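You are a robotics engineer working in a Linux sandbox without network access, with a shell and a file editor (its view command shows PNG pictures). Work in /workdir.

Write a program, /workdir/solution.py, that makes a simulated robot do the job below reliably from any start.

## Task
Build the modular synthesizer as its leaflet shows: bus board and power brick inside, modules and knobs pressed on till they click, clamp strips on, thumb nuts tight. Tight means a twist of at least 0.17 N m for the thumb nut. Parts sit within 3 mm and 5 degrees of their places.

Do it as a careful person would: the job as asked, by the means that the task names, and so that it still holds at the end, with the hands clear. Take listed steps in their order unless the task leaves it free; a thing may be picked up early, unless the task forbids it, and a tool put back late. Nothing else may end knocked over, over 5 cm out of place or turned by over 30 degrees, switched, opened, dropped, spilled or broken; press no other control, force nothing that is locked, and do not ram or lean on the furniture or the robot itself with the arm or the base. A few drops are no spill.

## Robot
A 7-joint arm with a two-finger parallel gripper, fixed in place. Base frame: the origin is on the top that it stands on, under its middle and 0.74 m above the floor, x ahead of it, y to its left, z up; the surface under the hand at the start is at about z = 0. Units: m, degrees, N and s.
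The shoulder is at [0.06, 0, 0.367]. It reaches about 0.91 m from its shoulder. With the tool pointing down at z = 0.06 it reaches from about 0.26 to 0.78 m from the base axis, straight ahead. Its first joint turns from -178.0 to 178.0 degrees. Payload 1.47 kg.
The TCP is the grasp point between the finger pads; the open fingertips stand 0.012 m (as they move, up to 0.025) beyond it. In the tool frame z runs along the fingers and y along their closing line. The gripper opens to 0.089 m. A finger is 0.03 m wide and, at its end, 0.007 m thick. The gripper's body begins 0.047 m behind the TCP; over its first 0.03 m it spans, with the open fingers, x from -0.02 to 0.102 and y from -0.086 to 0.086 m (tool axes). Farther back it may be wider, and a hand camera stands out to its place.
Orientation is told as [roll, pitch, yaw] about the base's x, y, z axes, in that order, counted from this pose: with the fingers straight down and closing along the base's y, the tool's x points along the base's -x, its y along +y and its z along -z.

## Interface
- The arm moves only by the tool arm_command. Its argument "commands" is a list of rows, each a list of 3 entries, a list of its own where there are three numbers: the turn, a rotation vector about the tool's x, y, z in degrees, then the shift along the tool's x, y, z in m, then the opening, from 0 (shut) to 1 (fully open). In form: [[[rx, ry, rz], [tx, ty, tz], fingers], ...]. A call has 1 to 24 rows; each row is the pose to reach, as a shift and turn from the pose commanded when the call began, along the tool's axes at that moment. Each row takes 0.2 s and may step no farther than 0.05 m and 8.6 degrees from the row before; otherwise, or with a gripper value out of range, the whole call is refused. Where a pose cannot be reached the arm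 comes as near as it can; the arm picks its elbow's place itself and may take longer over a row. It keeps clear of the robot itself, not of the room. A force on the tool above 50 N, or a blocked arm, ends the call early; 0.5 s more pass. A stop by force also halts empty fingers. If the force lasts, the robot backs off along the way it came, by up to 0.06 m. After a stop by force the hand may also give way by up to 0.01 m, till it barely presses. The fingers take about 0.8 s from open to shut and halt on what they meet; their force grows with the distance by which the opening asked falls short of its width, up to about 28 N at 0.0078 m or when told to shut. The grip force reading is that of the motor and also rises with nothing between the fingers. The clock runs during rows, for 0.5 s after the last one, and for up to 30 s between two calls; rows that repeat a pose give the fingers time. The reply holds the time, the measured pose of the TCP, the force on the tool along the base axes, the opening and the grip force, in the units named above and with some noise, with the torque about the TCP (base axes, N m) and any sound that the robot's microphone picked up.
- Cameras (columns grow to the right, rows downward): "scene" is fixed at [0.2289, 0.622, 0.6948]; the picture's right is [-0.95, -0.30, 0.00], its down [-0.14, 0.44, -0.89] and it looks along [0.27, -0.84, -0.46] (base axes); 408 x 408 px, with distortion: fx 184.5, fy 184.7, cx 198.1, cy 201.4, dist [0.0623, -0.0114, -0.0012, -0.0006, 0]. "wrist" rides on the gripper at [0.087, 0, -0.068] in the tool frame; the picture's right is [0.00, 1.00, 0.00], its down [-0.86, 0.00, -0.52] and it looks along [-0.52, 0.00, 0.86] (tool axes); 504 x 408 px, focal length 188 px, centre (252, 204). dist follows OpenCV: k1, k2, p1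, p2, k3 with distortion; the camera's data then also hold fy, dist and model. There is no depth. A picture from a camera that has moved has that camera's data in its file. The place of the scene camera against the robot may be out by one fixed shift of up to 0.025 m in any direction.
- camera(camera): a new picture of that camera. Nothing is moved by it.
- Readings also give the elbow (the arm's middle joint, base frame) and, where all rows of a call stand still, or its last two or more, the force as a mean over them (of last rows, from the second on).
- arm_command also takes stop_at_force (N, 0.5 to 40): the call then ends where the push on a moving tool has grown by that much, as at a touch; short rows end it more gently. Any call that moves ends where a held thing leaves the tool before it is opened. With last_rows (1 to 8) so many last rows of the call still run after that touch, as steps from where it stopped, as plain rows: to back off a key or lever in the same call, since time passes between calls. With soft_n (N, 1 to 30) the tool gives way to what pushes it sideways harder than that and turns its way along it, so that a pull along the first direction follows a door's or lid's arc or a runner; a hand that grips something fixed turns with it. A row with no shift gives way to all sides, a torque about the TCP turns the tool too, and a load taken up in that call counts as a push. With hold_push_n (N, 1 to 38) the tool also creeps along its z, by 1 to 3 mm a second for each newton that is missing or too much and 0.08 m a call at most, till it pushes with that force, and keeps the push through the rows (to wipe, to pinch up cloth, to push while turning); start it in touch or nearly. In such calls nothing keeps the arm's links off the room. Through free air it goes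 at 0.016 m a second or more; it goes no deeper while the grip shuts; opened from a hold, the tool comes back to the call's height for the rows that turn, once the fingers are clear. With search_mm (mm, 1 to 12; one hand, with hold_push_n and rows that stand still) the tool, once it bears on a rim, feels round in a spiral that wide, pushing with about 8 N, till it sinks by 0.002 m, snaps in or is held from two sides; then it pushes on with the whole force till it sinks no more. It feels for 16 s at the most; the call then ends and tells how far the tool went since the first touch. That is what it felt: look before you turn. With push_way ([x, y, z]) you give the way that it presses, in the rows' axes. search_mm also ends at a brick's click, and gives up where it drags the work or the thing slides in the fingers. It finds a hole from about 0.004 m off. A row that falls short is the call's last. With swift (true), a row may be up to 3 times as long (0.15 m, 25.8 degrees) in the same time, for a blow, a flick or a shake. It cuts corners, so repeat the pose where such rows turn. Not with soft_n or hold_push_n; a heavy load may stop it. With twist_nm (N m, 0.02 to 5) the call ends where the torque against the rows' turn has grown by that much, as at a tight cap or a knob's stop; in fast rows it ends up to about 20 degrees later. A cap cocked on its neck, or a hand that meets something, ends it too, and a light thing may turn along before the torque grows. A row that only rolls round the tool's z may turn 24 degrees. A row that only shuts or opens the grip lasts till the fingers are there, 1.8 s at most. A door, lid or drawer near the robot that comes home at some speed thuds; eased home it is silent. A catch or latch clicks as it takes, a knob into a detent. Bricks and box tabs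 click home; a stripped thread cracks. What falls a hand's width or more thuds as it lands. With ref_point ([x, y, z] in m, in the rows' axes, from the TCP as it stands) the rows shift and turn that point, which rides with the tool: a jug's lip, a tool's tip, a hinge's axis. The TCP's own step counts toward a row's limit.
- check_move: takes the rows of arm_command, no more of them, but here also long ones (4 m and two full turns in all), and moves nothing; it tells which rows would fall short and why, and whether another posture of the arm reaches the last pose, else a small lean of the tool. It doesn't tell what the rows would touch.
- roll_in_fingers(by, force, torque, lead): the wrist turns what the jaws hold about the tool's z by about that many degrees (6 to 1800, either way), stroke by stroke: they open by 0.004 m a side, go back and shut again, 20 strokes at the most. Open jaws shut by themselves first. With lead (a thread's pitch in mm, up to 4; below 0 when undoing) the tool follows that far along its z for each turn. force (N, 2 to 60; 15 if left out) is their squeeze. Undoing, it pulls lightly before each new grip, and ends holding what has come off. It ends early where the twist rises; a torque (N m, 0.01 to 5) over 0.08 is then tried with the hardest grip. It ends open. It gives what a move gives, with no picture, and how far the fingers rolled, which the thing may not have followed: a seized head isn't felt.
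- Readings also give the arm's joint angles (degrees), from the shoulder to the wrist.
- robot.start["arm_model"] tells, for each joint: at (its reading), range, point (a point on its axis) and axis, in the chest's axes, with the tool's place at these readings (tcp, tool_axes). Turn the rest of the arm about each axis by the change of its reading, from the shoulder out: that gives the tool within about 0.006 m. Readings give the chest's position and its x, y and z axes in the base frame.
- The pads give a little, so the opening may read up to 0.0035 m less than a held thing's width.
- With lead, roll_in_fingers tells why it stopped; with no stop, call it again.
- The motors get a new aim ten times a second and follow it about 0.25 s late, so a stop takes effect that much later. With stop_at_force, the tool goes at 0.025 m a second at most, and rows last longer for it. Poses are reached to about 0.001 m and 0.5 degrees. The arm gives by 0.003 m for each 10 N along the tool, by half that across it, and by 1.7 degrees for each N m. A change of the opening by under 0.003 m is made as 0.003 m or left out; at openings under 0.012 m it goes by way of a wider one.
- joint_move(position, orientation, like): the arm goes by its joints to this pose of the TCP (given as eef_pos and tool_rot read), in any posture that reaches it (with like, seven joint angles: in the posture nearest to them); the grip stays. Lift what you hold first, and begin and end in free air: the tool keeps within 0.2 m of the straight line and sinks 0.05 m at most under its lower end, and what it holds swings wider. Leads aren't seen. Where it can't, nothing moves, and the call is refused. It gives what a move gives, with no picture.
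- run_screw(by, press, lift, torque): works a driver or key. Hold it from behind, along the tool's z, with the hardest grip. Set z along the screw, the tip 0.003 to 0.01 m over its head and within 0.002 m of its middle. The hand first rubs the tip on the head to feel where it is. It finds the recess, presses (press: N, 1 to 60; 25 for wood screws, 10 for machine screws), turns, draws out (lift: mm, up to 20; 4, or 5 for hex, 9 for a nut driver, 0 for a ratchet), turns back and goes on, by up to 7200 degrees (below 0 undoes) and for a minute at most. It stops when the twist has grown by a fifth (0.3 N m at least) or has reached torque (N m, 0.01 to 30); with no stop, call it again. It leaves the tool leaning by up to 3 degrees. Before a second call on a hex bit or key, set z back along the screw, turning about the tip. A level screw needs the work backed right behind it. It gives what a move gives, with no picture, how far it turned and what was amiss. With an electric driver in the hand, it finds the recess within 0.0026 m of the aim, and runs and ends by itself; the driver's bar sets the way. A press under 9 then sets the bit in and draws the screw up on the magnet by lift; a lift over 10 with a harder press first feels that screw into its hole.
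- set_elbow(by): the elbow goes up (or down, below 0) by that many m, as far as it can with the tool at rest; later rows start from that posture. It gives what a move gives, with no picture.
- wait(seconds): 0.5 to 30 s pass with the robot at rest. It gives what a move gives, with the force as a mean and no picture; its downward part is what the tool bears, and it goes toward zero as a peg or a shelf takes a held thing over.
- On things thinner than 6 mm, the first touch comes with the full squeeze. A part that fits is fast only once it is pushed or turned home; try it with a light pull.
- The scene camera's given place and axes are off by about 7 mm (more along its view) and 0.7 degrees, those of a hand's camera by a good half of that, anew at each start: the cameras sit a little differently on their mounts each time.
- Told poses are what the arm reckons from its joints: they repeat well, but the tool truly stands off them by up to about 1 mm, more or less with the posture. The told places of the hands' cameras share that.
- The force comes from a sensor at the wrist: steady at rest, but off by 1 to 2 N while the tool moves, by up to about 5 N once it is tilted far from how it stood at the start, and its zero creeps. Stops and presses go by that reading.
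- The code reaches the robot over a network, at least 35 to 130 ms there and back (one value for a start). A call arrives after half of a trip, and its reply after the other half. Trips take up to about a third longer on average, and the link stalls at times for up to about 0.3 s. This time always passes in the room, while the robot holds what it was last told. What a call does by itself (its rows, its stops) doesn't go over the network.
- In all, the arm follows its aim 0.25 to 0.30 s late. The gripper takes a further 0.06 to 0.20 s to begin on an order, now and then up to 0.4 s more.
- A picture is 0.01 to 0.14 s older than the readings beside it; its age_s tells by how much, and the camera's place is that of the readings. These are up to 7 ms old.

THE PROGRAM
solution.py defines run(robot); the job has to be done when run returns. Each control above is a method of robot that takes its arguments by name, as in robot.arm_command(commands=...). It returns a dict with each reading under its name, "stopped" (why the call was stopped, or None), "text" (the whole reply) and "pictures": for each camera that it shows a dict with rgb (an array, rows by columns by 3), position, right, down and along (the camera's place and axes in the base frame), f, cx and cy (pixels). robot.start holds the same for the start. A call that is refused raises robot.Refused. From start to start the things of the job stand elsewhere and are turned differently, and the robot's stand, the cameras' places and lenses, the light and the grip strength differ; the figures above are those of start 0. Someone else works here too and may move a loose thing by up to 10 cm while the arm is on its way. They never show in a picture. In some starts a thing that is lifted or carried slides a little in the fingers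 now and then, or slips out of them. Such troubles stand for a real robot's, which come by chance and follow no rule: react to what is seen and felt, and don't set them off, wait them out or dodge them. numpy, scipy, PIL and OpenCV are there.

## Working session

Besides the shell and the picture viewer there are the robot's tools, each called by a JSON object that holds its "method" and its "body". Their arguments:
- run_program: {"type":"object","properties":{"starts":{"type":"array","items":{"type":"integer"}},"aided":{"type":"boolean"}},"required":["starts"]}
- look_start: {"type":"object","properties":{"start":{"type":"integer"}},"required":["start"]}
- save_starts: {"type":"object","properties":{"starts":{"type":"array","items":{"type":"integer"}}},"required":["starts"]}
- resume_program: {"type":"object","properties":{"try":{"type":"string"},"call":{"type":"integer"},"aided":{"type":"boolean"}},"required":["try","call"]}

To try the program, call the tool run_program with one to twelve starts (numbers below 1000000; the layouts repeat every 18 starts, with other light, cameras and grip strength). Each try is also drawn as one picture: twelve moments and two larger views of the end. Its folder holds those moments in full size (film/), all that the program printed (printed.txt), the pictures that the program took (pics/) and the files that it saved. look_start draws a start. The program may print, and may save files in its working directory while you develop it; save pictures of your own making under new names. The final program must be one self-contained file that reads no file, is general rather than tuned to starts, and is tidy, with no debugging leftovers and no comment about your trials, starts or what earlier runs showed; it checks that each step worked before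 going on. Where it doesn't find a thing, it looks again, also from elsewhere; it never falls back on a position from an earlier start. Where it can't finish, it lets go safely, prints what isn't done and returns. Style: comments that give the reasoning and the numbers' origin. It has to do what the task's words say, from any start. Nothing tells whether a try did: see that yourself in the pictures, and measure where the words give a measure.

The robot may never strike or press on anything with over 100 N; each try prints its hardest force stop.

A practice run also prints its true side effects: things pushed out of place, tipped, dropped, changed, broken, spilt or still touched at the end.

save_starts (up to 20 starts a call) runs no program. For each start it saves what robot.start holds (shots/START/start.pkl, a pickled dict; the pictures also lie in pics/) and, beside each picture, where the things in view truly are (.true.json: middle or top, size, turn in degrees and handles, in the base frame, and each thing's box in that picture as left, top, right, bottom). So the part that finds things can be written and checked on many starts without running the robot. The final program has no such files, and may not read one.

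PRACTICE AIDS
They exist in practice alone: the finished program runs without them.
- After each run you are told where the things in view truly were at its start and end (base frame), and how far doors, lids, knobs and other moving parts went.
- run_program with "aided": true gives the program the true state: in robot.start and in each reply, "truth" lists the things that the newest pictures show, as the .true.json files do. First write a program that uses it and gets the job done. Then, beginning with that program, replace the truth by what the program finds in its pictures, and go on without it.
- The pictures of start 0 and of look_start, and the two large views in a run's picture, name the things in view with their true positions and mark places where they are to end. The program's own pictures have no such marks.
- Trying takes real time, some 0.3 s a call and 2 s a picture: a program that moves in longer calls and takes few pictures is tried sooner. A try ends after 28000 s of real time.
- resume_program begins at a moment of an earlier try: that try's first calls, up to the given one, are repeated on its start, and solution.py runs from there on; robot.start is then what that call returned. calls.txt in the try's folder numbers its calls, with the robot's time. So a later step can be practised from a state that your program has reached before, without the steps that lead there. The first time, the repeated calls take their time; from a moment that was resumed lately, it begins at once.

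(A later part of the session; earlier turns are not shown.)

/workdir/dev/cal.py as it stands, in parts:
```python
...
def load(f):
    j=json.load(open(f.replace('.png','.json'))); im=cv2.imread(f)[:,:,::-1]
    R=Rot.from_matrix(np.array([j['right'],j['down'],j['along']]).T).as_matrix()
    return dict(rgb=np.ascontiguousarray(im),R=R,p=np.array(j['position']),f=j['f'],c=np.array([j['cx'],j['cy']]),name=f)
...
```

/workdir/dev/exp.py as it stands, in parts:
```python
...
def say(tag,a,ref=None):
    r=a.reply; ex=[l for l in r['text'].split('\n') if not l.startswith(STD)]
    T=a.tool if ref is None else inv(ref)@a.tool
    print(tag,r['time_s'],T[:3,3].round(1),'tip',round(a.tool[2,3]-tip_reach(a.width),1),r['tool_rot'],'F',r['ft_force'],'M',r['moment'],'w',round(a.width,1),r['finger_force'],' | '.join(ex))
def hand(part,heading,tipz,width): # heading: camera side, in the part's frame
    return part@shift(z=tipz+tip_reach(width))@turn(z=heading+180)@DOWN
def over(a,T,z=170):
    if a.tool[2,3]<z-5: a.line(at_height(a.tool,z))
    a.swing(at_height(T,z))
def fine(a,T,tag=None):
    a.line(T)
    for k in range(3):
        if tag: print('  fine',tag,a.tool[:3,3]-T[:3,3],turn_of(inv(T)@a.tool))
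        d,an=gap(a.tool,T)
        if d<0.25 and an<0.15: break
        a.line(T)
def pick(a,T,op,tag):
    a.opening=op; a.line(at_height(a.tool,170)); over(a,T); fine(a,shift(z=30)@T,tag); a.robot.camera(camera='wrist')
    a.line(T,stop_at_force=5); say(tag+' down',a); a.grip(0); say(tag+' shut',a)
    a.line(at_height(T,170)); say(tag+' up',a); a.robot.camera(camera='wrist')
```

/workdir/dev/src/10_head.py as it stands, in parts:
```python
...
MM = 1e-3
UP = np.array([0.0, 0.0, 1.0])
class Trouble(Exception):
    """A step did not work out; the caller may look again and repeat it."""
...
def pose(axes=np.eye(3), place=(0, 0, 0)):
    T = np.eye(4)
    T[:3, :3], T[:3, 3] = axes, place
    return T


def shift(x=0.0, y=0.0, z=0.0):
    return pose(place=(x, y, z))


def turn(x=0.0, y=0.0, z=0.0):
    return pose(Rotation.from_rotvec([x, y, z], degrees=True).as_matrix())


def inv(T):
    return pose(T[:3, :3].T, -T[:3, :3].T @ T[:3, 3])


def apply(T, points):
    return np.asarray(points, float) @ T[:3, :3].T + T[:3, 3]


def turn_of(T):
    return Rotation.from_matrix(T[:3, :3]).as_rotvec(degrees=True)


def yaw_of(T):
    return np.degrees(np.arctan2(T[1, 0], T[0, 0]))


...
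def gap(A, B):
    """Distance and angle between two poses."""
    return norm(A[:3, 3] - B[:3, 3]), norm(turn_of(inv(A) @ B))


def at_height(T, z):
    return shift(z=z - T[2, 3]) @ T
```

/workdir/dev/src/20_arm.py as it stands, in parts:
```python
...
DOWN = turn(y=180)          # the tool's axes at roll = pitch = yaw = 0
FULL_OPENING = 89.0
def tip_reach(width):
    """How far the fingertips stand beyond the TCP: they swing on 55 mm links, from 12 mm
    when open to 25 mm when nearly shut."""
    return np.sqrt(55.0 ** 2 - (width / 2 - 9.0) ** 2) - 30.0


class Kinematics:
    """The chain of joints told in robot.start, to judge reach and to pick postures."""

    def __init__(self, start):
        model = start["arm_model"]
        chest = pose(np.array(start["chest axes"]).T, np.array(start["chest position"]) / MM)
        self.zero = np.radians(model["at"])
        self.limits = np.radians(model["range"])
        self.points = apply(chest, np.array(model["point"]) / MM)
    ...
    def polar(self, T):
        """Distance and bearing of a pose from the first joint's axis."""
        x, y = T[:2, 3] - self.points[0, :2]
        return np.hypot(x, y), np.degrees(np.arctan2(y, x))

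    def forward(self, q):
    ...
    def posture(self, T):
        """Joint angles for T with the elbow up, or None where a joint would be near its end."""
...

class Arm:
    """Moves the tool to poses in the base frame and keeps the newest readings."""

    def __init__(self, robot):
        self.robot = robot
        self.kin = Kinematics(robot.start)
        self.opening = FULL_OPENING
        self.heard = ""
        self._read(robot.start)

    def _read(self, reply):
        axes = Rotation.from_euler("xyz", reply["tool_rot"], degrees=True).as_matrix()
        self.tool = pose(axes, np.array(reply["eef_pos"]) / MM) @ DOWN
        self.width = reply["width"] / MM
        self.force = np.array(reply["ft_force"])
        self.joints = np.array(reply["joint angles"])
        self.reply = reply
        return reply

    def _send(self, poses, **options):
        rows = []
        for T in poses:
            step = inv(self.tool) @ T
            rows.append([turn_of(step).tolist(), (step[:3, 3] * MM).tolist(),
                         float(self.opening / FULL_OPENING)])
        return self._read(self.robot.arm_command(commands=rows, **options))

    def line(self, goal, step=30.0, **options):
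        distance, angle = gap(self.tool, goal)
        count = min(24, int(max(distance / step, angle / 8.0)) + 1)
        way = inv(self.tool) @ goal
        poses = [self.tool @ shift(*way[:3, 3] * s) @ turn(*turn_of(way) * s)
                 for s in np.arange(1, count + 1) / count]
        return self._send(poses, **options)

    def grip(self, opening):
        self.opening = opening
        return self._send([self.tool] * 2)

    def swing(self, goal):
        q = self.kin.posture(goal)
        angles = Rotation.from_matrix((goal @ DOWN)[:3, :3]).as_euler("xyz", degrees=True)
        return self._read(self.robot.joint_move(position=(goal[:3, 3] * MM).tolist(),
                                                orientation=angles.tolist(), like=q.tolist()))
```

```bash
cd /workdir; R=$(ls -d runs/* | tail -1); head -c 9000 $R/printed.txt
```

```text
tip 89 9.6 [ 429.  -120.6   12.3] tip 0.2 [-0.1, -0.1, -180.0] F [0.2, -0.3, 0.0] M [0.0, 0.02, 0.01] w 88.8 0.0 stopped in row 15: the force on the tool changed by as much as was asked; the commanded pose now lies on the row's line, as far along as the tool got
tip 60 14.2 [ 430.3 -119.9   21.1] tip 0.3 [0.0, -0.1, -180.0] F [0.1, -0.1, 0.8] M [-0.01, -0.03, -0.01] w 60.0 0.6 stopped in row 13: the force on the tool changed by as much as was asked; the commanded pose now lies on the row's line, as far along as the tool got
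tip 40 18.8 [ 429.8 -119.7   24.3] tip 0.4 [0.0, -0.1, -180.0] F [-0.2, 0.0, 0.0] M [0.01, -0.02, 0.0] w 40.0 0.1 stopped in row 13: the force on the tool changed by as much as was asked; the commanded pose now lies on the row's line, as far along as the tool got
tip 20 23.4 [ 429.7 -120.1   25.5] tip 0.5 [0.1, 0.2, -180.0] F [-0.3, 0.4, 0.8] M [-0.03, 0.05, 0.01] w 20.0 0.2 stopped in row 13: the force on the tool changed by as much as was asked; the commanded pose now lies on the row's line, as far along as the tool got
tip 0 28.5 [ 429.8 -119.7   24.3] tip 0.0 [0.1, 0.2, 180.0] F [0.1, 0.0, 0.2] M [-0.02, -0.01, 0.0] w 0.0 22.6 stopped in row 16: the force on the tool changed by as much as was asked; the commanded pose now lies on the row's line, as far along as the tool got
  fine bus [ 0.1  -1.    0.95] [-0.1 -0.   0.2]
  fine bus [-0.3  -0.7  -0.45] [-0.1  0.  -0.3]
  fine bus [ 0.7   0.5  -0.25] [ 0.3 -0.2  0.2]
bus down 39.0 [ 464.1 -369.9   46.3] tip 21.6 [-0.2, 0.3, 177.2] F [0.0, 0.1, 0.2] M [-0.03, 0.01, 0.0] w 30.0 0.2 
bus shut 40.4 [ 464.1 -369.9   46.5] tip 21.6 [-0.2, 0.4, 177.2] F [0.1, 0.2, 0.3] M [-0.03, 0.01, 0.0] w 10.0 28.0 mean force: [0.04, 0.12, 0.13]
bus up 42.0 [ 463.7 -369.6  169.9] tip 145.0 [0.1, -0.1, 177.5] F [-0.2, -0.4, -1.0] M [0.03, -0.02, 0.0] w 10.0 27.7 
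bus set 51.5 [-0.3 25.7 42.9] tip 18.0 [-0.1, 0.0, 180.0] F [0.0, 0.0, 0.0] M [-0.01, -0.02, 0.0] w 10.0 28.4 stopped in row 11: the force on the tool changed by as much as was asked; the commanded pose now lies on the row's line, as far along as the tool got
open 53.0 [-0.3 25.8 42.8] tip 18.1 [-0.1, 0.0, 180.0] F [-0.1, -0.3, 0.0] M [0.03, -0.01, 0.0] w 30.0 0.1 mean force: [-0.02, -0.13, 0.1]
  fine brick [-0.4  -0.3   0.08] [-0.1 -0.1 -0. ]
  fine brick [ 0.5   0.4  -0.12] [ 0.1  0.4 -0. ]
  fine brick [-0.6   0.   -0.52] [ 0.3 -0.4  0. ]
brick down 63.5 [ 350.  -571.5   32.5] tip 14.0 [-0.1, 0.3, 180.0] F [0.0, 0.2, 0.1] M [-0.03, 0.01, -0.01] w 70.0 0.1 
brick shut 65.4 [ 350.  -571.4   32.6] tip 10.0 [-0.1, 0.3, 180.0] F [-0.2, 0.2, 0.6] M [0.03, 0.02, -0.01] w 50.0 27.5 mean force: [-0.01, 0.12, 0.25]
brick up 67.8 [ 350.7 -570.   169.3] tip 146.7 [0.3, 0.0, -180.0] F [-0.1, 0.1, -0.6] M [-0.03, 0.0, -0.01] w 50.0 27.9 
brick set 77.8 [  0.4 -26.2  36.8] tip 14.2 [0.2, 0.5, 180.0] F [0.3, -0.3, 0.3] M [0.03, 0.06, 0.0] w 50.0 27.5 stopped in row 12: the force on the tool changed by as much as was asked; the commanded pose now lies on the row's line, as far along as the tool got
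open 79.0 [  0.4 -26.2  36.8] tip 16.4 [0.2, 0.5, 180.0] F [0.3, -0.1, 0.3] M [0.01, 0.05, 0.0] w 62.0 0.1 mean force: [0.23, -0.11, 0.28]
  fine yellow [ 0.5   0.   -0.32] [-0.  -0.1 -0. ]
  fine yellow [ 0.2  -0.2   0.18] [ 0.2  0.3 -0. ]
  fine yellow [-0.3  -0.2   0.08] [-0.1 -0.1 -0. ]
yellow down 89.1 [ 209.4 -570.8   56.7] tip 32.0 [0.0, -0.1, 180.0] F [0.0, 0.1, 0.0] M [-0.02, 0.01, 0.01] w 30.0 0.1 
yellow shut 90.5 [ 209.4 -570.8   56.6] tip 31.7 [0.0, -0.1, 180.0] F [-0.1, 0.0, 0.2] M [-0.02, -0.03, 0.0] w 10.0 27.9 mean force: [0.05, 0.01, 0.06]
yellow up 92.0 [ 207.9 -570.2  169.8] tip 144.9 [-0.1, 0.3, 180.0] F [0.0, 0.2, -1.3] M [-0.03, 0.01, -0.01] w 10.0 28.0 
mod set 101.4 [-0.1 -0.5 81.5] tip 56.6 [-0.1, 0.0, -180.0] F [0.0, -0.2, 0.3] M [0.02, 0.03, 0.01] w 10.0 27.9 stopped in row 16: the force on the tool changed by as much as was asked; the commanded pose now lies on the row's line, as far along as the tool got
push 8 103.3 [-0.4 -0.7 81.4] tip 56.5 [0.0, 0.0, -180.0] F [-0.1, 1.0, 6.9] M [0.02, 0.11, 0.01] w 10.0 27.7 mean force: [-0.33, 1.01, 6.59]
push 14 105.2 [-0.6 -0.8 81.3] tip 56.4 [-0.1, 0.0, -180.0] F [-1.8, 4.1, 15.0] M [0.1, 0.12, 0.0] w 10.0 27.3 mean force: [-1.46, 3.55, 13.36]
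push 20 107.0 [-0.7 -0.6 81.4] tip 56.5 [-0.1, 0.0, -180.0] F [-2.2, 5.3, 17.8] M [0.12, 0.13, 0.0] w 10.0 28.2 mean force: [-2.36, 5.47, 18.57]
push 26 108.8 [-0.8 -0.7 81.3] tip 56.4 [-0.1, -0.1, -180.0] F [-3.5, 7.9, 25.3] M [0.18, 0.16, 0.0] w 10.0 27.8 mean force: [-3.35, 7.7, 24.7]
push 32 110.6 [ 0.  -0.4 80.1] tip 55.2 [-0.1, 0.0, -180.0] F [-4.2, 9.8, 31.0] M [0.22, 0.18, -0.01] w 10.0 28.2 mean force: [-4.19, 9.64, 30.37] | heard: snap
push 38 112.4 [-0.1 -1.  74.6] tip 49.7 [-0.1, 0.0, -179.9] F [-3.6, 12.6, 36.6] M [0.24, 0.15, -0.01] w 10.0 27.8 mean force: [-3.29, 11.24, 33.53]
dict_keys(['stopped', 'text', 'time_s', 'eef_pos', 'tool_rot', 'ft_force', 'mean force', 'moment', 'width', 'finger_force', 'joint angles', 'elbow', "joints allow a turn about the tool's z of", 'chest position', 'chest axes', 'truth', 'pictures'])
relax 114.2 [-0.1 -1.  74.6] tip 49.7 [0.0, 0.1, -179.9] F [2.6, 0.0, 2.6] M [0.01, 0.01, -0.01] w 10.0 27.7 mean force: [2.11, 0.85, 4.92]
open 116.1 [ 0.1 -0.9 74.8] tip 49.9 [-0.1, 0.0, -179.9] F [0.0, 0.5, 0.9] M [-0.02, 0.04, 0.0] w 24.0 0.2 mean force: [0.29, 0.44, 1.22]
  fine blue [ 0.1  -0.7   0.78] [ 0.2  0.1 -0.3]
  fine blue [-0.6   0.7  -0.92] [0.2 0.1 0.2]
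  fine blue [ 0.6  -0.2  -0.42] [-0.2  0.  -0.1]
blue down 128.6 [ 209.4 -646.5   56.7] tip 32.1 [-0.2, -0.2, -179.9] F [0.3, 0.0, 0.1] M [-0.02, 0.05, 0.0] w 30.4 0.0 
blue shut 130.2 [ 209.3 -646.4   56.4] tip 31.5 [-0.3, -0.2, -179.9] F [0.3, -0.2, 0.0] M [0.01, 0.06, 0.0] w 10.0 27.8 mean force: [0.13, -0.04, 0.04]
blue up 131.8 [ 208.1 -647.1  170.2] tip 145.3 [0.0, 0.0, -179.9] F [0.3, 0.2, -1.0] M [-0.02, 0.04, 0.0] w 10.0 27.9 
mod set 141.6 [-40.9  -0.2  81.1] tip 56.2 [-0.3, 0.1, 180.0] F [0.2, -0.1, 0.6] M [-0.03, 0.04, 0.01] w 10.0 27.8 stopped in row 16: the force on the tool changed by as much as was asked; the commanded pose now lies on the row's line, as far along as the tool got
push 145.5 [-41.1  -0.4  78.9] tip 54.0 [-0.3, 0.0, 180.0] F [-4.6, 12.3, 31.7] M [0.18, 0.11, 0.0] w 10.0 27.6 heard: snap
dict_keys(['stopped', 'text', 'time_s', 'eef_pos', 'tool_rot', 'ft_force', 'moment', 'width', 'finger_force', 'joint angles', 'elbow', "joints allow a turn about the tool's z of", 'chest position', 'chest axes', 'heard', 'truth', 'pictures'])
relax 147.3 [-41.1  -0.4  78.9] tip 54.0 [-0.2, 0.0, 180.0] F [-0.1, 1.0, 2.8] M [-0.04, 0.07, 0.01] w 10.0 28.0 mean force: [-0.14, 1.18, 3.72]
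open 148.8 [-40.9  -0.6  77. ] tip 52.1 [0.2, 0.2, 180.0] F [0.4, 0.2, 0.3] M [-0.03, 0.06, 0.01] w 24.4 0.1 mean force: [0.11, 0.47, 1.38]
  fine knob [ 1.1 -0.3  0.5] [ 0.  -0.1  0.1]
  fine knob [-0.5  0.4  0.3] [-0.  0. -0.]
  fine knob [-0.1 -0.6 -0.9] [-0.  0. -0.]
knob down 158.3 [ 304.2 -141.9   33.9] tip 9.7 [0.0, 0.0, 180.0] F [0.2, -0.1, 0.1] M [0.0, 0.03, 0.0] w 36.4 0.0 
knob shut 159.7 [ 304.1 -141.8   34. ] tip 9.0 [0.0, 0.0, 180.0] F [-0.1, 0.2, 0.5] M [-0.02, -0.01, 0.0] w 19.6 27.8 mean force: [0.0, 0.1, 0.43]
knob up 161.3 [ 304.1 -141.4  170. ] tip 145.0 [0.0, -0.1, 180.0] F [0.1, -0.2, -0.1] M [0.03, 0.0, 0.01] w 19.6 28.0 
knob set 171.4 [-0.1 33.4 82.8] tip 57.8 [0.0, 0.0, 180.0] F [-0.1, -0.1, 0.6] M [-0.01, 0.01, 0.0] w 19.6 28.0 stopped in row 12: the force on the tool changed by as much as was asked; the commanded pose now lies on the row's line, as far along as the tool got
push 8 173.3 [-0.5 33.5 82.7] tip 57.7 [0.0, -0.1, 179.9] F [-2.4, 0.9, 5.8] M [0.05, 0.06, 0.01] w 19.6 27.9 mean force: [-1.61, 1.97, 7.53]
push 14 175.1 [-0.6 33.5 82.6] tip 57.6 [0.0, -0.1, 179.9] F [-3.5, 4.1, 13.8] M [0.1, 0.08, 0.01] w 19.6 28.0 mean force: [-3.11, 4.19, 13.77]
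push 20 176.9 [-0.6 33.5 82.5] tip 57.5 [0.0, -0.1, 179.9] F [-4.6, 7.0, 22.0] M [0.19, 0.11, 0.01] w 19.6 27.7 mean force: [-4.37, 6.18, 19.82]
push 26 178.8 [-0.6 33.2 78.9] tip 53.9 [-0.1, 0.0, 180.0] F [-2.9, 8.5, 23.6] M [0.17, 0.08, -0.01] w 19.6 27.8 mean force: [-3.51, 7.98, 23.34]
push 32 180.6 [-0.6 32.7 74.5] tip 49.5 [0.1, 0.0, 180.0] F [-3.6, 9.9, 31.5] M [0.23, 0.06, 0.0] w 19.6 27.6 mean force: [-3.19, 9.23, 28.44]
relax 182.4 [ 0.2 33.  74.8] tip 49.8 [0.0, 0.0, 180.0] F [-0.4, 0.6, 3.2] M [0.03, -0.02, 0.0] w 19.6 27.9 mean force: [-0.47, 0.89, 4.82]
open 183.6 [ 0.2 33.  74.7] tip 49.9 [0.0, 0.0, 180.0] F [-0.1, -0.2, 0.1] M [0.02, 0.0, 0.01] w 28.4 0.0 mean force: [-0.13, -0.02, 0.67]
  fine strip [-0.5  -0.2  -0.39] [-0.  -0.1 -0.2]
  fine strip [-0.    0.6   0.61] [ 0.  -0.1  0.3]
  fine strip [-0.4  -0.6  -0.29] [ 0.2  0.3 -0.2]
strip down 194.8 [ 408.6 -367.6   44.2] tip 19.9 [0.4, 0.2, 87.6] F [-0.1, 0.0, 0.0] M [0.01, 0.0, 0.0] w 35.6 0.1 
strip shut 196.2 [ 408.4 -367.8   44.2] tip 19.2 [0.4, 0.2, 87.6] F [0.2, -0.3, 0.2] M [-0.02, 0.01
```

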